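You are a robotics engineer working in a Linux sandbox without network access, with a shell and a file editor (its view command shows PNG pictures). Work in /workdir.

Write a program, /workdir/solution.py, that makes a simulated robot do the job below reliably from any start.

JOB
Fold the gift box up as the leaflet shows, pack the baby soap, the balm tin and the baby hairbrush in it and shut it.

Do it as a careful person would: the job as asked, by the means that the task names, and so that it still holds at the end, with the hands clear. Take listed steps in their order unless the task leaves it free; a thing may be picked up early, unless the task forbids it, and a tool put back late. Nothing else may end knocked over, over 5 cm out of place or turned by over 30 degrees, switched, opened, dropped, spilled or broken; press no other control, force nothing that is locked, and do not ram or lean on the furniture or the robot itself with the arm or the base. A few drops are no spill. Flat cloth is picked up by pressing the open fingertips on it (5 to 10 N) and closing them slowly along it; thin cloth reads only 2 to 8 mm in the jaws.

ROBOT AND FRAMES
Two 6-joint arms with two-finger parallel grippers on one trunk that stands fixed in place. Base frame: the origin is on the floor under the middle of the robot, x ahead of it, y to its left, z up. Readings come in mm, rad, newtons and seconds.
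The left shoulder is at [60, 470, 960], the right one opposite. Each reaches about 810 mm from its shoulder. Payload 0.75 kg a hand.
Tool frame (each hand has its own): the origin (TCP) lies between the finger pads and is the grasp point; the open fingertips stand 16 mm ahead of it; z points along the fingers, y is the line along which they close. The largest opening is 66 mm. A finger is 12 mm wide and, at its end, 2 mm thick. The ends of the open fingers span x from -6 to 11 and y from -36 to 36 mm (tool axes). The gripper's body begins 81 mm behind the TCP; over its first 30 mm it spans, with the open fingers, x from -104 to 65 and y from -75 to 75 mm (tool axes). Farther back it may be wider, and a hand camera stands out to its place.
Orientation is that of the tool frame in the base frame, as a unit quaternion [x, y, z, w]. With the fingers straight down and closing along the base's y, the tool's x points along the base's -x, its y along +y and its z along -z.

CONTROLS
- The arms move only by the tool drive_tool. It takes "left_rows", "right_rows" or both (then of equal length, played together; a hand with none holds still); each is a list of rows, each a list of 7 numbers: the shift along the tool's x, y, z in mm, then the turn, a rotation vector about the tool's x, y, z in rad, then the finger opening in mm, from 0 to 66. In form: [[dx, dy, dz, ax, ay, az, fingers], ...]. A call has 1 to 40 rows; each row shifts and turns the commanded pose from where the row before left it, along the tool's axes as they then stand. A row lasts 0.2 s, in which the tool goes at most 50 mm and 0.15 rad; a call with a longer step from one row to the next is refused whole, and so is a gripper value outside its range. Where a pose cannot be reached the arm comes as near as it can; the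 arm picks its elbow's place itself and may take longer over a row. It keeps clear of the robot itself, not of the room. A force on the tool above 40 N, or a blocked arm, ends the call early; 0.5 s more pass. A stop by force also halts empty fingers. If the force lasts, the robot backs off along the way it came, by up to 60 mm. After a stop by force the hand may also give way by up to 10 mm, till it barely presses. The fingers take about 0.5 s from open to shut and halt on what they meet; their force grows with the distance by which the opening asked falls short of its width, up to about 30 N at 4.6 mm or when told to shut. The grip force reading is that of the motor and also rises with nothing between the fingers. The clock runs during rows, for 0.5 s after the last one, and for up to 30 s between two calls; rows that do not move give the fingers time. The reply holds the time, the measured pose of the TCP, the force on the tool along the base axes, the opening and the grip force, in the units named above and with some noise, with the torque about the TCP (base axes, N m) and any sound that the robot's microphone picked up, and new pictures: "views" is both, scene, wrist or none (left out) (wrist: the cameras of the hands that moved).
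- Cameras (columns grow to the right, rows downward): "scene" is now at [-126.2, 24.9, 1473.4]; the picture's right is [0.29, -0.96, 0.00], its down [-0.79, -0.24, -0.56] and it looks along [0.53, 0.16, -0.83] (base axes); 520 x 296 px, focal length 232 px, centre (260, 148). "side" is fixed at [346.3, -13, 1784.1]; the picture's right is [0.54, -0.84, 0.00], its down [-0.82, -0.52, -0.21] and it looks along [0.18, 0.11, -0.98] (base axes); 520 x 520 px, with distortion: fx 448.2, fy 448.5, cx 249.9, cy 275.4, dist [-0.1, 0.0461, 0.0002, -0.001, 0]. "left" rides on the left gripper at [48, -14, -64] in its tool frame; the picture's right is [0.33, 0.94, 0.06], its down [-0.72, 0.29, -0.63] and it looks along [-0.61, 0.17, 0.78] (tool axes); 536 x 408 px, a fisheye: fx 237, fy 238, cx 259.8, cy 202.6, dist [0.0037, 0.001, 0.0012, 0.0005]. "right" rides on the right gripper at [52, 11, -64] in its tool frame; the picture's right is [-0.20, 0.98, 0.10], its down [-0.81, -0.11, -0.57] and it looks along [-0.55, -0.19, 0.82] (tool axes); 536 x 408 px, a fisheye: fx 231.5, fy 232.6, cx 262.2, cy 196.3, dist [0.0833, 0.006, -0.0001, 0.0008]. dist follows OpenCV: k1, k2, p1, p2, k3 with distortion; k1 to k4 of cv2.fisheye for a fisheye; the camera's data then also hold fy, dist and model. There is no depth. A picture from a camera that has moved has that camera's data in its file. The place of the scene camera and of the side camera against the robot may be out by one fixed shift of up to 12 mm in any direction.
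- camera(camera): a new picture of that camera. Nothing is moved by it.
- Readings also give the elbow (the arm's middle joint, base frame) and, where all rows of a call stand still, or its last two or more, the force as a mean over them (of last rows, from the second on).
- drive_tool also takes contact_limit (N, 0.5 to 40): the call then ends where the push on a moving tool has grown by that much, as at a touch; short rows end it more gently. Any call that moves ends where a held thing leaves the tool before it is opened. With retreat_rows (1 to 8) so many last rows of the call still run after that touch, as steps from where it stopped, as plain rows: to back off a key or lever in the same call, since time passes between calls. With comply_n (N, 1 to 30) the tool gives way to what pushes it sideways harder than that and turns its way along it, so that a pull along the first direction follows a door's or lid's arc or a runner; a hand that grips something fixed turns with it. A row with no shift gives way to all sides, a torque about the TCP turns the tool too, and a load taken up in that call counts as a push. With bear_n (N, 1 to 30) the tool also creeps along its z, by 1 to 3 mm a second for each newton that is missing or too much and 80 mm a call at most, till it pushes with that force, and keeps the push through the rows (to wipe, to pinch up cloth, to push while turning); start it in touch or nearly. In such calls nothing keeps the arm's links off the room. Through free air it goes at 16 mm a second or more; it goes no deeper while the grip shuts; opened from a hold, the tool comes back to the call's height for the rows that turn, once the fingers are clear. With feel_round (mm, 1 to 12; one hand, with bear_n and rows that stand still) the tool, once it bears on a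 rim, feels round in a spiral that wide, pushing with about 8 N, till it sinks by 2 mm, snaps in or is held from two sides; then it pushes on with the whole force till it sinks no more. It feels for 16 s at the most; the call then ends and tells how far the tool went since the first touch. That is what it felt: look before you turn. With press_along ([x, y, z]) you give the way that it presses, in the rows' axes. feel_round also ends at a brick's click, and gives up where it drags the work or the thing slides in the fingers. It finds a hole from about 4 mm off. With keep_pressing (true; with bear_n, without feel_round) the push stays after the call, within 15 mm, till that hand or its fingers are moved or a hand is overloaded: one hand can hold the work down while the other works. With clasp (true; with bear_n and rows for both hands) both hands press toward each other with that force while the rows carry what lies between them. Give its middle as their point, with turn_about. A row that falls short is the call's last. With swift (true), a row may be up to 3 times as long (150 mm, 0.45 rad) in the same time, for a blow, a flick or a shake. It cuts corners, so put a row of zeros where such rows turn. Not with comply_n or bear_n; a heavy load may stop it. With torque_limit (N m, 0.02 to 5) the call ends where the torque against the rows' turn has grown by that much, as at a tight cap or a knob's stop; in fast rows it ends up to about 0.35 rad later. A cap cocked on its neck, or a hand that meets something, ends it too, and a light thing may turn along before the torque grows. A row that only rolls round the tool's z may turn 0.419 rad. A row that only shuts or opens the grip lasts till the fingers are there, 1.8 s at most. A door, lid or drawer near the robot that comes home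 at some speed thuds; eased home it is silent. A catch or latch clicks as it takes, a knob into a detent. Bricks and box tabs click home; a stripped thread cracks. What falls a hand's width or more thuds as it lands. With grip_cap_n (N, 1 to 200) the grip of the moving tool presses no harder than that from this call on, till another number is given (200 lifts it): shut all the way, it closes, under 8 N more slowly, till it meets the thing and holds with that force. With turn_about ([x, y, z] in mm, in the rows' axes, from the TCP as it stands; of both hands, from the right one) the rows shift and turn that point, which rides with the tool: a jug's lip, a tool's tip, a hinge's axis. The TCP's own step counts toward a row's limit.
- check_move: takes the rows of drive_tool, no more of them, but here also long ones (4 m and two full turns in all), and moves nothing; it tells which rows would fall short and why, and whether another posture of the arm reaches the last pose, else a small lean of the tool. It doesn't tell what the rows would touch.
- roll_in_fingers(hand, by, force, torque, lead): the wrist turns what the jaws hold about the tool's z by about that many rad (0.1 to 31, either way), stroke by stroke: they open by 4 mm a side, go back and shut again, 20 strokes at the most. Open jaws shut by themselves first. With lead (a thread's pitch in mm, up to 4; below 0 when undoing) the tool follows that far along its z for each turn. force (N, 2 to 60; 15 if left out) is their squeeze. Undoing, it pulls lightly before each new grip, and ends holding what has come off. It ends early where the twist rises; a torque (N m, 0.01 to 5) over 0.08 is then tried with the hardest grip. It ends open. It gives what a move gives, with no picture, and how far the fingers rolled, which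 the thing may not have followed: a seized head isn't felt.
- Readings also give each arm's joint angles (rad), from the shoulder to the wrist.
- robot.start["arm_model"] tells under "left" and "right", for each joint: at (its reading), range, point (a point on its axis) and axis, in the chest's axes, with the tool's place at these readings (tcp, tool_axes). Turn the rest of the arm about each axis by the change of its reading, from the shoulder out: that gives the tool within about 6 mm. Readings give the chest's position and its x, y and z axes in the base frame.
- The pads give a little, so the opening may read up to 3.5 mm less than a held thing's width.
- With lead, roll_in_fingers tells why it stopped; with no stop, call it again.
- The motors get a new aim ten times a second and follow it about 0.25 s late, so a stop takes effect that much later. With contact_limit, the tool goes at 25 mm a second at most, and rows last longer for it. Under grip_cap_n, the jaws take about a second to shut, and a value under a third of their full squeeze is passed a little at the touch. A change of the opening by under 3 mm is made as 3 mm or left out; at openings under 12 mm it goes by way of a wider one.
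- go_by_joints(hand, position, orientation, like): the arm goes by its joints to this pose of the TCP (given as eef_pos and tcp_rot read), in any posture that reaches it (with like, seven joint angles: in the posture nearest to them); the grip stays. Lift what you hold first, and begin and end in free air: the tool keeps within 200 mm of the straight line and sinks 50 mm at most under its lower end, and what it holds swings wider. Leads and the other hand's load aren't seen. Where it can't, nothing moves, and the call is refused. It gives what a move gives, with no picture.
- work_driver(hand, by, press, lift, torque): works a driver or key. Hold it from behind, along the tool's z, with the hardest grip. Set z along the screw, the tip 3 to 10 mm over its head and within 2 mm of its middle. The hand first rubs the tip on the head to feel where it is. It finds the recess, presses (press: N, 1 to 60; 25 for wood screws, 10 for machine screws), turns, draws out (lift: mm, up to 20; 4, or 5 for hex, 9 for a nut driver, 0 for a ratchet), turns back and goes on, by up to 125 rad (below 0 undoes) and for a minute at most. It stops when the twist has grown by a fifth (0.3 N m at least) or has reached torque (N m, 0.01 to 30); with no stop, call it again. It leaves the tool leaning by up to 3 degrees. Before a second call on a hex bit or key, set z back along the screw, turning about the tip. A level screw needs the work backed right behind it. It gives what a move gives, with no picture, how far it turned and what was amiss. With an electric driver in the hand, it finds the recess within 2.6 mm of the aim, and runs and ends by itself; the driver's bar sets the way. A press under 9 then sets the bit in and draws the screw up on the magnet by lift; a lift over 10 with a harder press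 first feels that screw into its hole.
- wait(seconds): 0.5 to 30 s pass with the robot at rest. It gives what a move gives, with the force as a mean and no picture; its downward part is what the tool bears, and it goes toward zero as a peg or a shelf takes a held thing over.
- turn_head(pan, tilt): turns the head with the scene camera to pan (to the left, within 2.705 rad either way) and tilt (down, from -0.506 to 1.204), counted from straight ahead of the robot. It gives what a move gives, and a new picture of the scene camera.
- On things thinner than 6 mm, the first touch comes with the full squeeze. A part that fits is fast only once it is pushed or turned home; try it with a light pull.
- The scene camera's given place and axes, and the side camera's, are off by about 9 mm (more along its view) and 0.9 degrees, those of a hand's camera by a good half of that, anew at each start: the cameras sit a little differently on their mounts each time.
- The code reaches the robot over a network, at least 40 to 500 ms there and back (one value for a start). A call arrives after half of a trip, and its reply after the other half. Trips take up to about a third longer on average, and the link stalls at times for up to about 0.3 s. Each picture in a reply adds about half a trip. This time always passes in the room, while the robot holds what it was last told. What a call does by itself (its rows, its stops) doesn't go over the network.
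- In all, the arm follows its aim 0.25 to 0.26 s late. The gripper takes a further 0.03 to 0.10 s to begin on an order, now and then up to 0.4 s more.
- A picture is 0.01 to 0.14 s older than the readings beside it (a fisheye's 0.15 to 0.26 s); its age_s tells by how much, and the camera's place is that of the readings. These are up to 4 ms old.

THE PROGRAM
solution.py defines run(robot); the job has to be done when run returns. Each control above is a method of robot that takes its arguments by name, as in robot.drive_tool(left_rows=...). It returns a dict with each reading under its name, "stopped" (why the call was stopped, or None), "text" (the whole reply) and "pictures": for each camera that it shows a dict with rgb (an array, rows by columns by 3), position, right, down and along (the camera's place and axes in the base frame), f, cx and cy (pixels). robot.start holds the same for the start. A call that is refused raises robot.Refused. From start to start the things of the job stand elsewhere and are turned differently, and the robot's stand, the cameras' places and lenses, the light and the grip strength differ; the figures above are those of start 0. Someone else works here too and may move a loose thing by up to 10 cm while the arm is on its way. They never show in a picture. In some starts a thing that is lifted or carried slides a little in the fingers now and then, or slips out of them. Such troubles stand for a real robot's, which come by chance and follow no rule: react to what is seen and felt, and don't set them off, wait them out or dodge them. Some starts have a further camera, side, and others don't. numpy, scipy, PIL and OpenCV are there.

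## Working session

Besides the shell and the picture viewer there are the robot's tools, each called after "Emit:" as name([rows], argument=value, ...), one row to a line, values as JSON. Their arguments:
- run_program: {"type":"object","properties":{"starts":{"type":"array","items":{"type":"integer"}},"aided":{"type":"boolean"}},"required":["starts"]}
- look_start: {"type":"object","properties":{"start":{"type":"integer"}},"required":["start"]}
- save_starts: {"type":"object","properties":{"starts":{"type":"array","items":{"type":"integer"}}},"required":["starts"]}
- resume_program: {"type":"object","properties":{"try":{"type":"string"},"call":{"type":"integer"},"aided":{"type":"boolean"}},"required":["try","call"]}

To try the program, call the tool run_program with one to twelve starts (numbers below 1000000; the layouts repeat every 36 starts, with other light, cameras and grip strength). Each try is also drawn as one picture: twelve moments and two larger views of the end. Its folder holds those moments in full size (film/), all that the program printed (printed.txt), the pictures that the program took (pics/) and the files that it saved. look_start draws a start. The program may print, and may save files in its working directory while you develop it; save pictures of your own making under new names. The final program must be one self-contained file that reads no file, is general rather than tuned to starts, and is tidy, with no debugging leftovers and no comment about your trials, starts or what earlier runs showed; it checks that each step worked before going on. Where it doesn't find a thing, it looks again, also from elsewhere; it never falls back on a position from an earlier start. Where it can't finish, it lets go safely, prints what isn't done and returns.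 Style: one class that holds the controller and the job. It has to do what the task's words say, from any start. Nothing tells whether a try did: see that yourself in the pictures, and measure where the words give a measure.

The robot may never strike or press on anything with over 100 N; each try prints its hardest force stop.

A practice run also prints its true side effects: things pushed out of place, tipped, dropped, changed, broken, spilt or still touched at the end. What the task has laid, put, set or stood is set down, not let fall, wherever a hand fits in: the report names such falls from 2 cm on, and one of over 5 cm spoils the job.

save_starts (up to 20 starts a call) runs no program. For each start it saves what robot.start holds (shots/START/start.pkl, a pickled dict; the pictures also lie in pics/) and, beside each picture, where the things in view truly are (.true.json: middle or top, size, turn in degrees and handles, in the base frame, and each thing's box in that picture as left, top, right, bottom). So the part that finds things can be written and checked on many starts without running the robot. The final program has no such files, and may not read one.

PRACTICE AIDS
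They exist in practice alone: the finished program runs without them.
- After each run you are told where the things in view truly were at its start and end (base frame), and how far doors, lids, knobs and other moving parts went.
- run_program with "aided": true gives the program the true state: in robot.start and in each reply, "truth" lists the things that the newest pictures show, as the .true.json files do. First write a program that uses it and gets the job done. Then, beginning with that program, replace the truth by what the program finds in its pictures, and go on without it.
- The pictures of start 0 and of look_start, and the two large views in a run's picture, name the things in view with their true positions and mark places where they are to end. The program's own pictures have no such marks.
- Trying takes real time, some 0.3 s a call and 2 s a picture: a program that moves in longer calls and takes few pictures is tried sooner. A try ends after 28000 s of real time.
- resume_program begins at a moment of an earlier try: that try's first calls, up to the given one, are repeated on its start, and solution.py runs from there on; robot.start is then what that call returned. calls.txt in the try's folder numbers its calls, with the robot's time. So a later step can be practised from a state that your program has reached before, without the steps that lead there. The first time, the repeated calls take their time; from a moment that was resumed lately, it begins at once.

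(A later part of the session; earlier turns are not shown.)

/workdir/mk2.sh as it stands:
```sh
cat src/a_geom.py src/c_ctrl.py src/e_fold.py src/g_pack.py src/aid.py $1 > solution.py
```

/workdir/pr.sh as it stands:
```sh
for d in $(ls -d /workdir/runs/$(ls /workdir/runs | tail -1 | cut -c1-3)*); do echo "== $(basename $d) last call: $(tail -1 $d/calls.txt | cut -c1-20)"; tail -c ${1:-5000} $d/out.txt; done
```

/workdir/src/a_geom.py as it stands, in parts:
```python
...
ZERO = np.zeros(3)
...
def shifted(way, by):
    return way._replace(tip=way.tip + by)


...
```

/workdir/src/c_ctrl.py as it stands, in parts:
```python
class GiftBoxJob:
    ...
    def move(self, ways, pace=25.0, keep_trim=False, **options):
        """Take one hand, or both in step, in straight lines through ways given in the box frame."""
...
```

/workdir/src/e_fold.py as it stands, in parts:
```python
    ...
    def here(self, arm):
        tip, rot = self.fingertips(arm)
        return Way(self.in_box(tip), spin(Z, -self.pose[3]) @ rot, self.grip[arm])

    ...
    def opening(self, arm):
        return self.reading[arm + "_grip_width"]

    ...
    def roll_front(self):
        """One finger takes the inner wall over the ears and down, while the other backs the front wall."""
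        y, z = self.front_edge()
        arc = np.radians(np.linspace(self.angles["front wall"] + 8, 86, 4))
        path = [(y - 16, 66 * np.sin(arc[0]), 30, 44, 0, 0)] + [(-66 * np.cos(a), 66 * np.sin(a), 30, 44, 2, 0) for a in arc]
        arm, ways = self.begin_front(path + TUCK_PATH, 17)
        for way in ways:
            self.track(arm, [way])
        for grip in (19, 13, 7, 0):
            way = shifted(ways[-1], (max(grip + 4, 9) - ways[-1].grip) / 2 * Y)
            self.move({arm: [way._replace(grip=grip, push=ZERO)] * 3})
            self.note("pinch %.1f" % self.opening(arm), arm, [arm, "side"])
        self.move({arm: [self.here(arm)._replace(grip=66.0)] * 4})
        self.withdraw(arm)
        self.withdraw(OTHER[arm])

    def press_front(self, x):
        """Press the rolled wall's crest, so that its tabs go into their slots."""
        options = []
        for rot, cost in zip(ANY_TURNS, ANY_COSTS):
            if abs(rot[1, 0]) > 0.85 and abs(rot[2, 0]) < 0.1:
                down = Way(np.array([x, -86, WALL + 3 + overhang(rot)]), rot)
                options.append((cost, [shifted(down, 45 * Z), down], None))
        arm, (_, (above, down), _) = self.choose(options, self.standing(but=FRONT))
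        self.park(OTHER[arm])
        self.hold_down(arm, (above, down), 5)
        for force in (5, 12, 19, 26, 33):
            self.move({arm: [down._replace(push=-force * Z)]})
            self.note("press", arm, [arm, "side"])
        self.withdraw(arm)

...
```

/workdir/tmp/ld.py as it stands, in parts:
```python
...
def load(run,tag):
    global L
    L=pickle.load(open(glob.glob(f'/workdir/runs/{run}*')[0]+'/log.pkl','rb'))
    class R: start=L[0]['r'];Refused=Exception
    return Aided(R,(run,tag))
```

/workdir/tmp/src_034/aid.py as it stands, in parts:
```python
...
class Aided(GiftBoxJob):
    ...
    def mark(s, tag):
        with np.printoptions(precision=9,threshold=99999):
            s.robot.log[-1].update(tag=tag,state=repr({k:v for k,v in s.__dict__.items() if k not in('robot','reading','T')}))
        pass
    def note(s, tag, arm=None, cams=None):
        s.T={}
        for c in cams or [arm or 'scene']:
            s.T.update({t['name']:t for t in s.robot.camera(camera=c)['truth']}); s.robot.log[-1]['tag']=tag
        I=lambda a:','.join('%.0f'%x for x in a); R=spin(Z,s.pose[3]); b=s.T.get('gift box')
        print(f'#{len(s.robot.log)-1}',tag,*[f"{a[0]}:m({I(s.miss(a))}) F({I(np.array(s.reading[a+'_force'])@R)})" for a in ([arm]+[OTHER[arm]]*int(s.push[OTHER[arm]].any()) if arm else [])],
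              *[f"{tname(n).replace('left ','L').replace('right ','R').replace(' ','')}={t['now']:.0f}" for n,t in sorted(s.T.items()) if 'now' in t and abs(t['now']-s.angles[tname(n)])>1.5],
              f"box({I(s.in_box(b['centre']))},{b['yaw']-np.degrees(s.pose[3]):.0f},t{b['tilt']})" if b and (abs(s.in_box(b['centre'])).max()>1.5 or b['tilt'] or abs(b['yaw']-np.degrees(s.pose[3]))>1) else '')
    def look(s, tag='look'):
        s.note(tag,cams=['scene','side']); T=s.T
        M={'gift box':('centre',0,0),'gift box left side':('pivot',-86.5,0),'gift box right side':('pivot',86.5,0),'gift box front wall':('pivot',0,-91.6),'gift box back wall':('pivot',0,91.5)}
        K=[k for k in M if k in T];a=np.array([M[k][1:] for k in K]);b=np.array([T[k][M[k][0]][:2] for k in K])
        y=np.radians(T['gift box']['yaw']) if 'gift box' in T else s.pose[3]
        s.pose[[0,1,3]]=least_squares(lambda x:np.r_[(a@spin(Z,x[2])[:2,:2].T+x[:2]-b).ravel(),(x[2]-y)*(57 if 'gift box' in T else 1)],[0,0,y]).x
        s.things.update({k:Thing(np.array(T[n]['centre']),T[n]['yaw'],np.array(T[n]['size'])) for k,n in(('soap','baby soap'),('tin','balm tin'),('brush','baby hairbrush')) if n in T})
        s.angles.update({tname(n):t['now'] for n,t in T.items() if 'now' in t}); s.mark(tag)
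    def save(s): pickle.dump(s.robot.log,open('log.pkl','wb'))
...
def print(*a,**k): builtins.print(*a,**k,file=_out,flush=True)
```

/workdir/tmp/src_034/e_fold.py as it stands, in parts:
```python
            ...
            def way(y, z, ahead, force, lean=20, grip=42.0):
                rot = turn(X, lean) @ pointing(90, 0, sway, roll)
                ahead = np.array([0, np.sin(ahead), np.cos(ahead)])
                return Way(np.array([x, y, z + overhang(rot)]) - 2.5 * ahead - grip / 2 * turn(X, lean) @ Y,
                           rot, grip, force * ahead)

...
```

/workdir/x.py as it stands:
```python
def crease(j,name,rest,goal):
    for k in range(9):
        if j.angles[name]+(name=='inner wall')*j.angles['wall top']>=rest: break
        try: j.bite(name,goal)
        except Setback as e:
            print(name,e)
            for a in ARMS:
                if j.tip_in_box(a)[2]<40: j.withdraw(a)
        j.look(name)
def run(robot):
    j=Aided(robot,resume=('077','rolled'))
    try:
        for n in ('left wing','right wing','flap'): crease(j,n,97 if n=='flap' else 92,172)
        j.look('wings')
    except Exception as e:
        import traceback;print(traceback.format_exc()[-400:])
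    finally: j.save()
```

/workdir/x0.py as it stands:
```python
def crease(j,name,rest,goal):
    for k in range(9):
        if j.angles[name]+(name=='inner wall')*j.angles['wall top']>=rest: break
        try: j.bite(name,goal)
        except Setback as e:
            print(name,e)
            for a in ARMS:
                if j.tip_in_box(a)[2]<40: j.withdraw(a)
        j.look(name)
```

```bash
cd /workdir
cat > tmp/fa.py <<'E'
import sys,pickle,glob,numpy as np
for run in sys.argv[1:]:
    L=pickle.load(open(glob.glob(f'runs/{run}*')[0]+'/log.pkl','rb'));A={};last=None;w=None
    print('run',run)
    for i,e in enumerate(L):
        r=e['r'];w=r.get('right_grip_width',w)
        for t in r.get('truth') or []:
            if 'now' in t:A[t['name'][9:]]=t['now']
        try:a=[A[n] for n in('front wall','wall top','inner wall')]
        except KeyError: continue
        if last is None or abs(np.subtract(a,last)).max()>0.25:
            c=np.radians(np.cumsum(a));print(i,e['tag'],a,'y %.1f z %.1f low %.1f'%(-91.6-np.cos(c)@[49.1,6.8,49],np.sin(c)@[49.1,6.8,49],np.sin(c)@[49.1,6.8,49]-1.5*abs(np.cos(c[2]))),[A.get(n) for n in('left side','right side','left front ear','right front ear')],w);last=a
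E
python3 tmp/fa.py 073 075 076 077 078; grep -n "left the tool" runs/077*/calls.txt | head
```

```text
run 073
1 drive_tool [47.7, 1.3, 21.2] y -145.7 z 87.6 low 87.0 [91.9, 91.9, 89.5, 90.1] 0.0
8 drive_tool [58.6, 1.3, 21.2] y -128.2 z 96.2 low 96.0 [91.9, 91.9, 89.5, 90.1] 30.0
11 drive_tool [63.5, 1.3, 21.2] y -119.8 z 99.0 low 98.9 [91.9, 91.9, 89.5, 90.1] 30.0
14 drive_tool [73.2, 1.3, 21.2] y -102.7 z 102.3 low 102.2 [91.9, 91.9, 89.5, 90.1] 29.7
17 drive_tool [83.4, 1.3, 21.2] y -84.4 z 102.7 low 102.3 [91.9, 91.9, 89.5, 90.1] 29.7
20 drive_tool [90.6, 7.5, 27.4] y -61.7 z 95.7 low 94.9 [91.9, 91.9, 90.2, 90.1] 29.4
23 drive_tool [91.1, 19.5, 37.6] y -46.6 z 81.3 low 80.0 [91.6, 91.6, 104.4, 104.5] 33.8
26 drive_tool [91.1, 36.9, 37.6] y -39.0 z 66.6 low 65.2 [91.6, 91.6, 105.1, 105.2] 36.5
29 drive_tool [90.8, 58.6, 35.5] y -36.2 z 48.4 low 46.9 [91.6, 91.6, 99.1, 99.2] 32.7
32 drive_tool [90.5, 86.8, 36.2] y -43.5 z 22.4 low 21.1 [91.5, 91.6, 90.0, 90.2] 27.0
34 roll 27 [90.4, 87.3, 36.2] y -43.8 z 22.0 low 20.8 [91.5, 91.6, 89.9, 90.2] 27.0
35 drive_tool [88.2, 97.5, 38.1] y -51.0 z 14.5 low 13.4 [91.5, 91.5, 89.6, 89.6] 21.6
38 drive_tool [88.8, 97.9, 60.7] y -67.0 z 3.1 low 2.5 [91.5, 91.5, 89.6, 89.6] 17.8
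44 drive_tool [88.8, 97.5, 61.3] y -67.2 z 3.0 low 2.5 [91.5, 91.5, 89.6, 89.6] 18.1
47 drive_tool [85.5, 83.1, 46.2] y -48.6 z 22.3 low 21.1 [91.5, 91.5, 89.5, 89.5] 65.9
48 drive_tool [52.4, 57.2, 34.2] y -79.7 z 74.2 low 73.0 [91.5, 91.5, 89.3, 89.3] 65.9
run 075
1 drive_tool [47.7, 1.3, 21.2] y -145.7 z 87.6 low 87.0 [91.9, 91.9, 89.5, 90.1] 0.0
10 drive_tool [58.9, 1.3, 21.2] y -127.7 z 96.4 low 96.2 [91.9, 91.9, 89.5, 90.1] 43.5
11 drive_tool [65.3, 1.3, 21.2] y -116.7 z 99.8 low 99.8 [91.9, 91.9, 89.5, 90.1] 43.5
12 drive_tool [72.9, 1.3, 21.2] y -103.3 z 102.3 low 102.1 [91.9, 91.9, 89.5, 90.1] 43.5
13 drive_tool [82.6, 1.3, 21.2] y -85.9 z 102.8 low 102.4 [91.9, 91.9, 89.5, 90.1] 43.5
14 drive_tool [90.5, 6.1, 25.8] y -64.1 z 97.2 low 96.4 [91.9, 91.9, 90.1, 90.1] 43.2
15 drive_tool [91.0, 15.4, 37.1] y -49.4 z 84.8 low 83.6 [91.7, 91.7, 100.5, 100.6] 42.9
18 drive_tool [91.1, 39.5, 37.6] y -38.3 z 64.3 low 62.8 [91.6, 91.6, 103.8, 100.7] 43.2
20 roll 43 [91.1, 39.8, 37.6] y -38.2 z 64.0 low 62.5 [91.6, 91.6, 103.8, 100.7] 43.2
21 drive_tool [91.0, 59.4, 37.1] y -36.2 z 46.1 low 44.6 [91.6, 91.6, 102.9, 100.7] 43.7
23 roll 44 [91.0, 59.7, 37.1] y -36.3 z 45.8 low 44.3 [91.6, 91.6, 101.9, 100.7] 43.7
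24 drive_tool [90.7, 74.0, 37.2] y -39.0 z 32.6 low 31.2 [91.6, 91.6, 96.8, 100.7] 38.9
27 drive_tool [90.0, 91.0, 36.5] y -45.9 z 19.2 low 18.0 [91.6, 91.6, 89.6, 100.7] 38.9
30 drive_tool [89.8, 98.1, 44.8] y -55.3 z 9.2 low 8.3 [91.6, 91.6, 89.7, 100.7] 30.5
33 drive_tool [90.0, 98.1, 58.8] y -65.6 z 3.1 low 2.5 [91.6, 91.6, 89.6, 100.7] 22.4
37 drive_tool [88.8, 96.8, 62.2] y -67.3 z 3.1 low 2.5 [91.6, 91.6, 89.6, 100.7] 21.1
39 roll 21 [88.8, 96.6, 62.6] y -67.5 z 3.0 low 2.5 [91.6, 91.6, 89.6, 100.7] 21.1
40 drive_tool [88.8, 95.0, 64.8] y -68.0 z 3.0 low 2.5 [91.6, 91.6, 89.6, 100.7] 20.8
41 roll 21 [88.8, 93.9, 66.3] y -68.3 z 3.0 low 2.5 [91.6, 91.6, 89.6, 100.7] 20.8
42 roll 21 [88.8, 93.6, 66.8] y -68.4 z 3.0 low 2.5 [91.6, 91.6, 89.6, 100.7] 20.8
43 drive_tool [88.8, 92.5, 68.3] y -68.7 z 3.0 low 2.5 [91.6, 91.6, 89.6, 100.7] 20.0
45 pinch 20.0 [88.8, 92.2, 68.8] y -68.9 z 3.0 low 2.5 [91.6, 91.6, 89.6, 100.7] 20.0
46 drive_tool [59.5, 57.0, 38.3] y -69.1 z 69.3 low 67.9 [91.6, 91.6, 89.4, 100.7] 65.9
47 drive_tool [52.4, 56.9, 38.3] y -77.9 z 71.6 low 70.3 [91.6, 91.6, 89.4, 100.7] 65.9
run 076
1 drive_tool [47.7, 1.3, 21.2] y -145.7 z 87.6 low 87.0 [91.9, 91.9, 89.5, 90.1] 0.0
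8 drive_tool [58.6, 1.3, 21.2] y -128.2 z 96.2 low 96.0 [91.9, 91.9, 89.5, 90.1] 43.5
9 drive_tool [62.9, 1.3, 21.2] y -120.9 z 98.7 low 98.6 [91.9, 91.9, 89.5, 90.1] 43.5
10 drive_tool [73.4, 1.3, 21.2] y -102.4 z 102.4 low 102.2 [91.9, 91.9, 89.5, 90.1] 43.5
11 drive_tool [82.9, 1.3, 21.2] y -85.3 z 102.7 low 102.3 [91.9, 91.9, 89.5, 90.1] 43.5
12 drive_tool [90.5, 5.6, 25.1] y -65.1 z 97.8 low 97.0 [91.9, 91.9, 90.2, 90.1] 43.2
13 drive_tool [91.0, 18.6, 37.5] y -47.3 z 82.1 low 80.9 [91.7, 91.6, 101.5, 101.6] 42.9
14 drive_tool [91.1, 37.8, 37.5] y -38.8 z 65.9 low 64.4 [91.6, 91.6, 103.3, 103.4] 43.5
15 drive_tool [91.0, 55.2, 37.3] y -36.2 z 49.9 low 48.4 [91.6, 91.6, 103.2, 103.3] 43.7
16 drive_tool [90.7, 73.2, 37.9] y -39.0 z 32.8 low 31.4 [91.5, 91.6, 95.2, 95.3] 38.9
17 drive_tool [90.1, 91.2, 37.1] y -46.3 z 18.5 low 17.3 [91.5, 91.6, 89.7, 90.2] 38.9
20 drive_tool [88.3, 97.6, 44.2] y -54.9 z 10.8 low 9.8 [91.5, 91.5, 89.6, 90.2] 35.1
23 drive_tool [88.5, 96.6, 55.3] y -61.9 z 5.9 low 5.1 [91.5, 91.5, 89.6, 90.2] 32.7
24 roll 33 [88.5, 96.6, 54.7] y -61.5 z 6.1 low 5.4 [91.5, 91.5, 89.6, 90.2] 32.7
26 drive_tool [88.7, 97.1, 58.2] y -64.5 z 4.4 low 3.7 [91.5, 91.5, 89.6, 90.2] 29.4
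29 drive_tool [88.7, 79.9, 87.4] y -74.2 z 2.9 low 2.5 [91.5, 91.5, 89.6, 90.2] 20.0
32 drive_tool [89.8, 69.5, 108.8] y -83.8 z 2.5 low 2.5 [91.5, 91.5, 89.6, 90.2] 12.7
36 drive_tool [90.2, 71.1, 109.0] y -85.2 z 2.3 low 2.3 [91.5, 91.5, 89.8, 90.2] 8.9
42 drive_tool [89.8, 69.6, 108.6] y -83.7 z 2.5 low 2.5 [91.5, 91.5, 89.6, 90.2] 65.3
run 077
1 drive_tool [47.7, 1.3, 21.2] y -145.7 z 87.6 low 87.0 [91.9, 91.9, 89.5, 90.1] 0.0
7 drive_tool [59.1, 1.3, 21.2] y -127.3 z 96.5 low 96.3 [91.9, 91.9, 89.5, 90.1] 43.5
8 drive_tool [65.7, 1.3, 21.2] y -116.0 z 100.0 low 99.9 [91.9, 91.9, 89.5, 90.1] 43.5
9 drive_tool [72.1, 1.3, 21.2] y -104.7 z 102.1 low 102.0 [91.9, 91.9, 89.5, 90.1] 43.5
10 drive_tool [82.6, 1.3, 21.2] y -85.9 z 102.8 low 102.4 [91.9, 91.9, 89.5, 90.1] 43.5
11 drive_tool [90.5, 6.9, 26.7] y -62.8 z 96.4 low 95.6 [91.9, 91.9, 90.1, 90.1] 43.2
12 drive_tool [91.0, 18.8, 37.3] y -47.3 z 82.1 low 80.8 [91.6, 91.6, 101.8, 101.9] 42.9
13 drive_tool [91.0, 40.1, 37.5] y -38.2 z 63.9 low 62.4 [91.6, 91.6, 102.8, 102.9] 43.5
14 drive_tool [90.9, 57.9, 37.2] y -36.3 z 47.5 low 46.0 [91.6, 91.6, 101.7, 101.8] 43.7
15 drive_tool [90.6, 74.8, 37.4] y -39.3 z 31.8 low 30.4 [91.5, 91.6, 93.8, 93.9] 38.9
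16 drive_tool [90.2, 91.3, 36.7] y -46.1 z 18.6 low 17.4 [91.5, 91.6, 89.7, 90.2] 38.9
17 drive_tool [88.3, 97.5, 45.2] y -55.5 z 10.3 low 9.4 [91.5, 91.6, 89.6, 89.8] 35.1
18 drive_tool [88.7, 97.5, 57.2] y -64.0 z 4.5 low 3.9 [91.5, 91.6, 89.6, 89.6] 30.2
19 drive_tool [88.6, 97.1, 56.0] y -62.8 z 5.3 low 4.6 [91.5, 91.6, 89.6, 89.6] 30.8
20 drive_tool [88.7, 79.6, 87.8] y -74.3 z 2.9 low 2.5 [91.5, 91.6, 89.6, 89.6] 20.0
23 drive_tool [89.8, 69.7, 108.2] y -83.4 z 2.5 low 2.5 [91.5, 91.5, 89.6, 89.6] 13.0
27 drive_tool [90.2, 70.6, 109.6] y -85.3 z 2.3 low 2.3 [91.5, 91.5, 89.7, 89.6] 8.6
33 drive_tool [89.8, 69.6, 108.6] y -83.7 z 2.5 low 2.5 [91.5, 91.5, 89.6, 89.6] 65.6
35 drive_tool [89.8, 69.7, 108.2] y -83.4 z 2.5 low 2.5 [91.5, 91.5, 89.6, 89.6] 65.6
41 drive_tool [89.9, 70.0, 107.9] y -83.4 z 2.5 low 2.4 [91.5, 91.5, 89.6, 89.6] 0.0
45 drive_tool [89.7, 70.1, 107.6] y -83.3 z 2.5 low 2.4 [91.5, 91.5, 89.6, 89.6] 0.0
48 drive_tool [89.7, 70.3, 107.3] y -83.2 z 2.5 low 2.4 [91.5, 91.5, 89.6, 89.6] 0.0
51 drive_tool [89.7, 70.5, 107.0] y -83.1 z 2.5 low 2.4 [91.5, 91.5, 89.6, 89.6] 0.0
54 drive_tool [89.6, 70.8, 106.5] y -82.9 z 2.5 low 2.4 [91.5, 91.5, 89.6, 89.6] 0.0
57 drive_tool [89.6, 70.2, 106.8] y -82.7 z 2.5 low 2.4 [91.5, 91.5, 89.6, 89.6] 0.0
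run 078
0 start [89.8, 69.7, 108.2] y -83.4 z 2.5 low 2.5 [91.5, 91.5, 89.6, 89.6] 65.6
7 drive_tool [89.8, 69.7, 107.9] y -83.2 z 2.5 low 2.5 [91.5, 91.5, 89.6, 89.6] 0.0
13 drive_tool [89.7, 69.8, 107.6] y -83.0 z 2.5 low 2.5 [91.5, 91.5, 89.6, 89.6] 0.0
18 pull [89.7, 69.9, 107.3] y -82.8 z 2.5 low 2.5 [91.5, 91.5, 89.6, 89.6] 0.0
24 pull [89.7, 70.0, 107.0] y -82.7 z 2.5 low 2.5 [91.5, 91.5, 89.6, 89.6] 0.0
```

```bash
cd /workdir && python3 - <<'E'
s=open('src/e_fold.py').read()
s=s.replace('''            self.note("pinch %.1f" % self.opening(arm), arm, [arm, "side"])
''','''            self.ang("pinch %.1f" % self.opening(arm), arm)
        for cap in (10, 6, 4, 3, 2, 1):
            self.move({arm: [way._replace(grip=0.0, push=ZERO)] * 8}, grip_cap_n=cap)
            self.ang("cap %d %.1f" % (cap, self.opening(arm)), arm)
''').replace('''self.move({arm: [self.here(arm)._replace(grip=66.0)] * 4})''','''self.move({arm: [self.here(arm)._replace(grip=66.0)] * 4}, grip_cap_n=200)''')
open('src/e_fold.py','w').write(s)
s=open('src/aid.py').read()
s=s.replace('''    def look(s''','''    def ang(s,t,arm=None):
        s.note(t,arm,[arm or 'scene','side']);a=[s.T.get('gift box '+n,{'now':np.nan})['now'] for n in('front wall','wall top','inner wall')];c=np.radians(np.cumsum(a));print('    ',a,'y %.1f z %.1f'%(-91.6-np.cos(c)@[49.1,6.8,49],np.sin(c)@[49.1,6.8,49]))
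    def look(s''')
open('src/aid.py','w').write(s)
E
cat x0.py - > x.py <<'E'
def run(robot):
    j=Aided(robot,resume=('072','right side'))
    try:
        j.roll_front();j.look('rolled');j.ang('end','right')
    except Exception as e:
        import traceback;print(traceback.format_exc()[-400:])
    finally: j.save()
E
sh mk2.sh x.py
```

```text
(no output)
```

Emit:
resume_program(try="072_start32", call=432, aided=true)

```text
start 32: the program ran to its end; ended at 968 s after 55 calls; force stops 0; side effects: none; picture: runs/080_start32/film.png
truly, at the start (base frame, mm): gift box middle [457.0, 95.0, 740.0], turned 14.0 degrees; baby soap middle [346.0, -157.0, 750.0], turned 79.0 degrees; gift box inside top [457.0, 97.0, 741.0], turned 14.0 degrees; balm tin middle [319.0, -75.0, 748.0], turned 162.0 degrees; baby hairbrush middle [639.0, -236.0, 748.0], turned 158.0 degrees; gift box left side middle [349.0, 68.0, 740.0], turned to 0.0 degrees (shut 90.0, open 0.0); gift box left back ear middle [322.0, 181.0, 740.0], turned to 0.0 degrees (shut 90.0, open 0.0); gift box left front ear middle [378.0, -46.0, 740.0], turned to -0.0 degrees (shut 90.0, open 0.0); gift box inner wall middle [498.0, -72.0, 740.0], turned to 0.0 degrees (shut 90.0, open 0.0); gift box back wall middle [429.0, 208.0, 740.0], turned to -0.0 degrees (shut 90.0, open 0.0); gift box front wall middle [485.0, -18.0, 740.0], turned to -0.0 degrees (shut 90.0, open 0.0); gift box wall top middle [492.0, -45.0, 740.0], turned to -0.0 degrees (shut 90.0, open 0.0); gift box right side middle [565.0, 122.0, 740.0], turned to 0.0 degrees (shut 90.0, open 0.0); gift box left lid wing middle [304.0, 294.0, 740.0], turned to 0.0 degrees (shut 90.0, open 0.0); gift box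 lid middle [402.0, 315.0, 740.0], turned to 0.0 degrees (shut 90.0, open 0.0); gift box right back ear middle [537.0, 234.0, 740.0], turned to 0.0 degrees (shut 90.0, open 0.0)
truly, at the end (base frame, mm): gift box middle [419.0, 40.0, 740.0], turned 4.0 degrees; baby soap middle [379.0, -303.0, 750.0], turned 14.0 degrees; gift box inside top [419.0, 42.0, 741.0], turned 4.0 degrees; balm tin middle [487.0, -310.0, 748.0], turned 103.0 degrees; baby hairbrush middle [639.0, -236.0, 748.0], turned 158.0 degrees; gift box inner wall middle [425.0, -56.0, 788.0], turned to 65.8 degrees (shut 90.0, open 0.0); gift box wall top middle [427.0, -80.0, 782.0], turned to 53.6 degrees (shut 90.0, open 0.0); gift box front wall middle [426.0, -66.0, 759.0], turned to 52.0 degrees (shut 90.0, open 0.0); gift box right back ear middle [471.0, 133.0, 763.0], turned to 87.6 degrees (shut 90.0, open 0.0); gift box left back ear middle [354.0, 128.0, 763.0], turned to 82.4 degrees (shut 90.0, open 0.0); gift box left front ear middle [368.0, -52.0, 763.0], turned to 89.2 degrees (shut 90.0, open 0.0); gift box back wall middle [411.0, 156.0, 740.0], turned to -0.0 degrees (shut 90.0, open 0.0); gift box right side middle [504.0, 46.0, 764.0], turned to 91.5 degrees (shut 90.0, open 0.0); gift box left side middle [333.0, 34.0, 764.0], turned to 91.5 degrees (shut 90.0, open 0.0); gift box lid middle [403.0, 267.0, 740.0], turned to -0.0 degrees (shut 90.0, open 0.0); gift box right lid wing middle [504.0, 277.0, 740.0], turned to 0.0 degrees (shut 90.0, open 0.0)
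truly, parts that move: gift box left side turns from 90 (shut) to 0 (open) degrees: 0 at the start, 0 to 91.9 on the way, 91.5 at the end; gift box left back ear turns from 90 (shut) to 0 (open) degrees: 0 at the start, 0 to 82.5 on the way, 82.4 at the end; gift box left front ear turns from 90 (shut) to 0 (open) degrees: -0 at the start, -0 to 98.9 on the way, 89.2 at the end; gift box inner wall turns from 90 (shut) to 0 (open) degrees: 0 at the start, 0 to 111.1 on the way, 65.8 at the end; gift box back wall turns from 90 (shut) to 0 (open) degrees: -0 at the start, -0 to -0 on the way, -0 at the end; gift box front wall turns from 90 (shut) to 0 (open) degrees: -0 at the start, -0 to 90.9 on the way, 52 at the end; gift box wall top turns from 90 (shut) to 0 (open) degrees: -0 at the start, -0 to 97.5 on the way, 53.6 at the end; gift box right side turns from 90 (shut) to 0 (open) degrees: 0 at the start, 0 to 91.9 on the way, 91.5 at the end
```

```bash
cd /workdir && sh pr.sh
```

```text
== 080_start32 last call: 487 967.8 s camera
8.044973949785712 right [   0.   -180.25  104.3 ] [ 0.    0.5  -0.87] [ 0.   55.    3.12] [-0.04 -0.36 -0.93]
#21 pinch 20.2 r:m(-0,-1,-0) F(2,2,-2) l:m(-1,3,-0) F(-2,3,20) frontwall=89 innerwall=86 walltop=80 
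     [88.7, 80.4, 86.5] y -73.9 z 2.9
#24 pinch 13.8 r:m(1,-1,1) F(4,4,-4) l:m(-1,3,-0) F(-3,3,20) frontwall=90 innerwall=104 walltop=70 
     [89.5, 70.3, 104.3] y -80.6 z 2.7
#27 pinch 8.6 r:m(1,0,0) F(6,6,-4) l:m(-1,4,-0) F(-1,1,18) frontwall=90 innerwall=111 walltop=69 
     [90.3, 69.0, 111.1] y -85.3 z 2.5
#30 pinch 8.4 r:m(2,1,0) F(2,2,-4) l:m(-1,4,-0) F(-2,1,18) frontwall=90 innerwall=111 walltop=69 
     [90.3, 69.0, 111.0] y -85.2 z 2.5
#33 cap 10 8.4 r:m(2,1,0) F(2,3,-3) l:m(-1,4,-0) F(-1,2,18) frontwall=90 innerwall=111 walltop=69 
     [90.3, 69.1, 111.0] y -85.3 z 2.5
#36 cap 6 8.4 r:m(2,1,0) F(4,2,-4) l:m(-1,4,-0) F(-2,2,18) frontwall=90 innerwall=111 walltop=69 
     [90.3, 69.1, 111.0] y -85.3 z 2.5
#39 cap 4 8.4 r:m(2,1,0) F(3,2,-4) l:m(-1,4,-0) F(-1,1,18) frontwall=90 innerwall=111 walltop=69 
     [90.3, 69.1, 110.9] y -85.2 z 2.5
#42 cap 3 8.4 r:m(2,1,0) F(2,2,-3) l:m(-0,3,0) F(-1,2,18) frontwall=90 innerwall=111 walltop=69 
     [90.3, 69.2, 110.9] y -85.3 z 2.5
#45 cap 2 8.4 r:m(2,1,0) F(2,2,-4) l:m(-0,3,0) F(-1,2,17) frontwall=90 innerwall=111 walltop=69 
     [90.3, 69.2, 110.9] y -85.3 z 2.5
#48 cap 1 8.4 r:m(2,1,0) F(2,2,-5) l:m(-0,3,0) F(-1,1,17) frontwall=90 innerwall=111 walltop=69 
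     [90.3, 69.2, 110.8] y -85.2 z 2.5
#53 rolled frontwall=52 innerwall=66 walltop=54 
#55 end r:m(3,1,3) F(2,2,-2) 
     [52.0, 53.6, 65.8] y -71.6 z 52.6
```

```bash
cd /workdir && python3 - <<'E'
s=open('src/e_fold.py').read()
a=s.index("        for cap in (10, 6, 4, 3, 2, 1):");b=s.index("        self.move({arm: [self.here(arm)._replace(grip=66.0)] * 4}")
s=s[:a]+'''        self.mark("pinched")
        base = self.here(arm)
        self.move({arm: [base._replace(push=-9 * Y)] * 2})
        for grip in (13, 17, 21, 25):
            way = shifted(base, -(grip - 8.4) / 2 * Y)._replace(grip=grip, push=-9 * Y)
            self.move({arm: [way] * 3})
            self.ang("open %.1f" % self.opening(arm), arm)
        for force in range(8, -7, -1):
            self.move({arm: [way._replace(push=-force * Y)] * 8})
            self.ang("push %d" % force, arm)
'''+s[b:]
open('src/e_fold.py','w').write(s)
E
sh mk2.sh x.py
```

```text
(no output)
```

Emit:
resume_program(try="072_start32", call=432, aided=true)

```text
start 32: the program ran to its end; ended at 1023 s after 98 calls; force stops 0; side effects: none; picture: runs/081_start32/film.png
truly, at the start (base frame, mm): gift box middle [457.0, 95.0, 740.0], turned 14.0 degrees; baby soap middle [346.0, -157.0, 750.0], turned 79.0 degrees; gift box inside top [457.0, 97.0, 741.0], turned 14.0 degrees; balm tin middle [319.0, -75.0, 748.0], turned 162.0 degrees; baby hairbrush middle [639.0, -236.0, 748.0], turned 158.0 degrees; gift box left side middle [349.0, 68.0, 740.0], turned to 0.0 degrees (shut 90.0, open 0.0); gift box left back ear middle [322.0, 181.0, 740.0], turned to 0.0 degrees (shut 90.0, open 0.0); gift box left front ear middle [378.0, -46.0, 740.0], turned to -0.0 degrees (shut 90.0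, open 0.0); gift box inner wall middle [498.0, -72.0, 740.0], turned to 0.0 degrees (shut 90.0, open 0.0); gift box back wall middle [429.0, 208.0, 740.0], turned to -0.0 degrees (shut 90.0, open 0.0); gift box front wall middle [485.0, -18.0, 740.0], turned to -0.0 degrees (shut 90.0, open 0.0); gift box wall top middle [492.0, -45.0, 740.0], turned to -0.0 degrees (shut 90.0, open 0.0); gift box right side middle [565.0, 122.0, 740.0], turned to 0.0 degrees (shut 90.0, open 0.0); gift box left lid wing middle [304.0, 294.0, 740.0], turned to 0.0 degrees (shut 90.0, open 0.0); gift box lid middle [402.0, 315.0, 740.0], turned to 0.0 degrees (shut 90.0, open 0.0); gift box right back ear middle [537.0, 234.0, 740.0], turned to 0.0 degrees (shut 90.0, open 0.0)
truly, at the end (base frame, mm): gift box middle [418.0, 35.0, 740.0], turned 4.0 degrees; baby soap middle [379.0, -303.0, 750.0], turned 14.0 degrees; gift box inside top [418.0, 37.0, 741.0], turned 4.0 degrees; balm tin middle [487.0, -310.0, 748.0], turned 103.0 degrees; baby hairbrush middle [639.0, -236.0, 748.0], turned 158.0 degrees; gift box wall top middle [424.0, -53.0, 789.0], turned to 77.8 degrees (shut 90.0, open 0.0); gift box inner wall middle [423.0, -49.0, 766.0], turned to 101.2 degrees (shut 90.0, open 0.0); gift box front wall middle [424.0, -56.0, 764.0], turned to 89.6 degrees (shut 90.0, open 0.0); gift box left front ear middle [367.0, -56.0, 763.0], turned to 89.6 degrees (shut 90.0, open 0.0); gift box right back ear middle [471.0, 128.0, 763.0], turned to 87.6 degrees (shut 90.0, open 0.0); gift box left back ear middle [354.0, 123.0, 763.0], turned to 82.4 degrees (shut 90.0, open 0.0); gift box back wall middle [411.0, 151.0, 740.0], turned to -0.0 degrees (shut 90.0, open 0.0);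 gift box right side middle [504.0, 41.0, 764.0], turned to 91.5 degrees (shut 90.0, open 0.0); gift box left side middle [332.0, 30.0, 764.0], turned to 91.5 degrees (shut 90.0, open 0.0); gift box lid middle [404.0, 262.0, 740.0], turned to -0.0 degrees (shut 90.0, open 0.0); gift box right lid wing middle [504.0, 272.0, 740.0], turned to 0.0 degrees (shut 90.0, open 0.0)
truly, parts that move: gift box left side turns from 90 (shut) to 0 (open) degrees: 0 at the start, 0 to 91.9 on the way, 91.5 at the end; gift box left back ear turns from 90 (shut) to 0 (open) degrees: 0 at the start, 0 to 82.5 on the way, 82.4 at the end; gift box left front ear turns from 90 (shut) to 0 (open) degrees: -0 at the start, -0 to 97 on the way, 89.6 at the end; gift box inner wall turns from 90 (shut) to 0 (open) degrees: 0 at the start, 0 to 109.6 on the way, 101.2 at the end; gift box back wall turns from 90 (shut) to 0 (open) degrees: -0 at the start, -0 to -0 on the way, -0 at the end; gift box front wall turns from 90 (shut) to 0 (open) degrees: -0 at the start, -0 to 90.8 on the way, 89.6 at the end; gift box wall top turns from 90 (shut) to 0 (open) degrees: -0 at the start, -0 to 97.7 on the way, 77.8 at the end; gift box right side turns from 90 (shut) to 0 (open) degrees: 0 at the start, 0 to 91.9 on the way, 91.5 at the end
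```

```bash
cd /workdir && sh pr.sh | sed 's/ l:m.*//' | paste - - | cut -c1-150
```

```text
== 081_start32 last call: 530 1022.6 s camera	8.044973949785712 right [   0.   -180.25  104.3 ] [ 0.    0.5  -0.87] [ 0.   55.    3.12] [-0.04 -0.36 -
#23 pinch 18.6 r:m(1,-2,-0) F(0,0,3)	     [88.9, 76.5, 92.8] y -75.9 z 2.8
#27 pinch 13.0 r:m(-0,-3,-2) F(2,3,-1)	     [89.8, 69.6, 108.8] y -83.9 z 2.5
#30 pinch 8.6 r:m(0,-0,-1) F(4,4,-0)	     [90.2, 70.5, 109.6] y -85.3 z 2.3
#33 pinch 8.6 r:m(-0,1,-2) F(5,6,0)	     [90.2, 70.6, 109.6] y -85.3 z 2.3
#37 open 14.0 r:m(-1,-3,-1) F(3,11,-1)	     [89.7, 76.4, 104.0] y -85.3 z 1.7
#40 open 18.4 r:m(-1,-4,-1) F(4,12,-1)	     [89.7, 76.9, 103.4] y -85.2 z 1.7
#43 open 22.4 r:m(-1,-4,-0) F(3,10,-0)	     [89.7, 77.2, 103.1] y -85.2 z 1.6
#46 open 26.5 r:m(-1,-4,-1) F(2,9,1)	     [89.7, 77.5, 102.8] y -85.2 z 1.6
#49 push 8 r:m(-1,-4,-1) F(2,8,0)	     [89.7, 77.6, 102.8] y -85.3 z 1.6
#52 push 7 r:m(-1,-4,-0) F(2,10,-1)	     [89.7, 77.6, 102.8] y -85.3 z 1.6
#55 push 6 r:m(-1,-4,-1) F(0,6,-1)	     [89.7, 77.6, 102.8] y -85.3 z 1.6
#58 push 5 r:m(-1,-4,-0) F(0,4,-4)	     [89.7, 77.6, 102.8] y -85.3 z 1.6
#61 push 4 r:m(-1,-4,-0) F(1,5,-1)	     [89.7, 77.6, 102.8] y -85.3 z 1.6
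#64 push 3 r:m(-0,-3,1) F(-1,-0,-3)	     [89.7, 77.7, 102.7] y -85.3 z 1.6
#67 push 2 r:m(1,-2,1) F(2,2,-1)	     [89.6, 77.7, 101.3] y -84.1 z 1.6
#70 push 1 r:m(0,-3,-1) F(4,4,-0)	     [89.6, 77.8, 101.2] y -84.1 z 1.6
#73 push 0 r:m(0,-3,-1) F(1,1,-1)	     [89.6, 77.8, 101.2] y -84.1 z 1.6
#76 push -1 r:m(-3,1,-1) F(0,0,-2)	     [89.6, 77.8, 101.2] y -84.1 z 1.6
#79 push -2 r:m(-4,3,-0) F(3,2,-1)	     [89.6, 77.8, 101.2] y -84.1 z 1.6
#82 push -3 r:m(-6,5,0) F(-1,-1,-2)	     [89.6, 77.8, 101.2] y -84.1 z 1.6
#85 push -4 r:m(-8,8,1) F(0,1,-1)	     [89.6, 77.8, 101.2] y -84.1 z 1.6
#88 push -5 r:m(-10,12,2) F(2,2,-1)	     [89.6, 77.8, 101.2] y -84.1 z 1.6
#91 push -6 r:m(-11,13,2) F(-0,1,-0)	     [89.6, 77.8, 101.2] y -84.1 z 1.6
#96 rolled frontwall=90 innerwall=101 walltop=78 box(-0,-4,0,0,t0)	#98 end r:m(0,-0,-2) F(0,1,-2) 
     [89.6, 77.8, 101.2] y -84.1 z 1.6	
```

```bash
cd /workdir
sed -i 's/self.note("press", arm, \[arm, "side"\])/self.ang("press", arm)/' src/e_fold.py
cat x0.py - > x.py <<'E'
def run(robot):
    j=Aided(robot,resume=('081','rolled'))
    try:
        j.press_front(0);j.look('pressed');j.ang('end','right')
    except Exception as e:
        import traceback;print(traceback.format_exc()[-400:])
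    finally: j.save()
E
sh mk2.sh x.py
```

```text
(no output)
```

Emit:
resume_program(try="081_start32", call=530, aided=true)

```text
start 32: the program ran to its end; ended at 1054 s after 24 calls; force stops 0; side effects: none; picture: runs/082_start32/film.png
truly, at the start (base frame, mm): gift box middle [457.0, 95.0, 740.0], turned 14.0 degrees; baby soap middle [346.0, -157.0, 750.0], turned 79.0 degrees; gift box inside top [457.0, 97.0, 741.0], turned 14.0 degrees; balm tin middle [319.0, -75.0, 748.0], turned 162.0 degrees; baby hairbrush middle [639.0, -236.0, 748.0], turned 158.0 degrees; gift box left side middle [349.0, 68.0, 740.0], turned to 0.0 degrees (shut 90.0, open 0.0); gift box left back ear middle [322.0, 181.0, 740.0], turned to 0.0 degrees (shut 90.0, open 0.0); gift box left front ear middle [378.0, -46.0, 740.0], turned to -0.0 degrees (shut 90.0, open 0.0); gift box inner wall middle [498.0, -72.0, 740.0], turned to 0.0 degrees (shut 90.0, open 0.0); gift box back wall middle [429.0, 208.0, 740.0], turned to -0.0 degrees (shut 90.0, open 0.0); gift box front wall middle [485.0, -18.0, 740.0], turned to -0.0 degrees (shut 90.0, open 0.0); gift box wall top middle [492.0, -45.0, 740.0], turned to -0.0 degrees (shut 90.0, open 0.0); gift box right side middle [565.0, 122.0, 740.0], turned to 0.0 degrees (shut 90.0, open 0.0); gift box left lid wing middle [304.0, 294.0, 740.0], turned to 0.0 degrees (shut 90.0, open 0.0); gift box lid middle [402.0, 315.0, 740.0], turned to 0.0 degrees (shut 90.0, open 0.0); gift box right back ear middle [537.0, 234.0, 740.0], turned to 0.0 degrees (shut 90.0, open 0.0)
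truly, at the end (base frame, mm): gift box middle [418.0, 35.0, 740.0], turned 4.0 degrees; baby soap middle [379.0, -303.0, 750.0], turned 14.0 degrees; gift box inside top [418.0, 37.0, 741.0], turned 4.0 degrees; balm tin middle [487.0, -310.0, 748.0], turned 103.0 degrees; baby hairbrush middle [639.0, -236.0, 748.0], turned 158.0 degrees; gift box wall top middle [424.0, -53.0, 789.0], turned to 90.5 degrees (shut 90.0, open 0.0); gift box inner wall middle [423.0, -49.0, 764.0], turned to 88.7 degrees (shut 90.0, open 0.0); gift box front wall middle [424.0, -56.0, 764.0], turned to 89.4 degrees (shut 90.0, open 0.0); gift box left front ear middle [367.0, -56.0, 763.0], turned to 89.6 degrees (shut 90.0, open 0.0); gift box left side middle [332.0, 30.0, 764.0], turned to 91.5 degrees (shut 90.0, open 0.0); gift box right side middle [504.0, 41.0, 764.0], turned to 91.5 degrees (shut 90.0, open 0.0); gift box right back ear middle [471.0, 128.0, 763.0], turned to 87.6 degrees (shut 90.0, open 0.0); gift box left back ear middle [354.0, 123.0, 763.0], turned to 82.4 degrees (shut 90.0, open 0.0); gift box back wall middle [411.0, 151.0, 740.0], turned to -0.1 degrees (shut 90.0, open 0.0); gift box lid middle [404.0, 262.0, 740.0], turned to 0.1 degrees (shut 90.0, open 0.0); gift box left lid wing middle [303.0, 259.0, 740.0], turned to 0.0 degrees (shut 90.0, open 0.0)
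truly, parts that move: gift box left side turns from 90 (shut) to 0 (open) degrees: 0 at the start, 0 to 91.9 on the way, 91.5 at the end; gift box left back ear turns from 90 (shut) to 0 (open) degrees: 0 at the start, 0 to 82.5 on the way, 82.4 at the end; gift box left front ear turns from 90 (shut) to 0 (open) degrees: -0 at the start, -0 to 97 on the way, 89.6 at the end; gift box inner wall turns from 90 (shut) to 0 (open) degrees: 0 at the start, 0 to 109.6 on the way, 88.7 at the end; gift box back wall turns from 90 (shut) to 0 (open) degrees: -0 at the start, -0.1 to -0 on the way, -0.1 at the end; gift box front wall turns from 90 (shut) to 0 (open) degrees: -0 at the start, -0 to 90.8 on the way, 89.4 at the end; gift box wall top turns from 90 (shut) to 0 (open) degrees: -0 at the start, -0 to 97.7 on the way, 90.5 at the end; gift box right side turns from 90 (shut) to 0 (open) degrees: 0 at the start, 0 to 91.9 on the way, 91.5 at the end
```

```bash
cd /workdir && sh pr.sh
```

```text
== 082_start32 last call: 554 1053.8 s camera
   ! 4 heard: click, click
#7 press r:m(-3,-0,-2) F(-1,-0,10) innerwall=98 walltop=81 
     [90.4, 81.1, 98.0] y -84.1 z 1.1
#10 press r:m(-2,-0,-2) F(1,1,13) innerwall=98 walltop=82 
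     [90.5, 81.5, 97.5] y -84.0 z 1.0
#13 press r:m(-2,-1,-2) F(0,-0,16) innerwall=93 walltop=86 
     [89.4, 85.9, 93.3] y -84.1 z 0.7
#16 press r:m(-3,-1,-2) F(1,1,20) innerwall=89 walltop=90 
     [89.4, 90.0, 89.2] y -84.1 z 0.2
#19 press r:m(-2,-0,-3) F(1,2,29) innerwall=89 walltop=90 
     [89.6, 90.3, 88.8] y -84.0 z 0.1
#22 pressed innerwall=89 walltop=90 
#24 end r:m(-0,-1,-0) F(-0,1,-1) 
     [89.4, 90.5, 88.7] y -84.1 z 0.1
```

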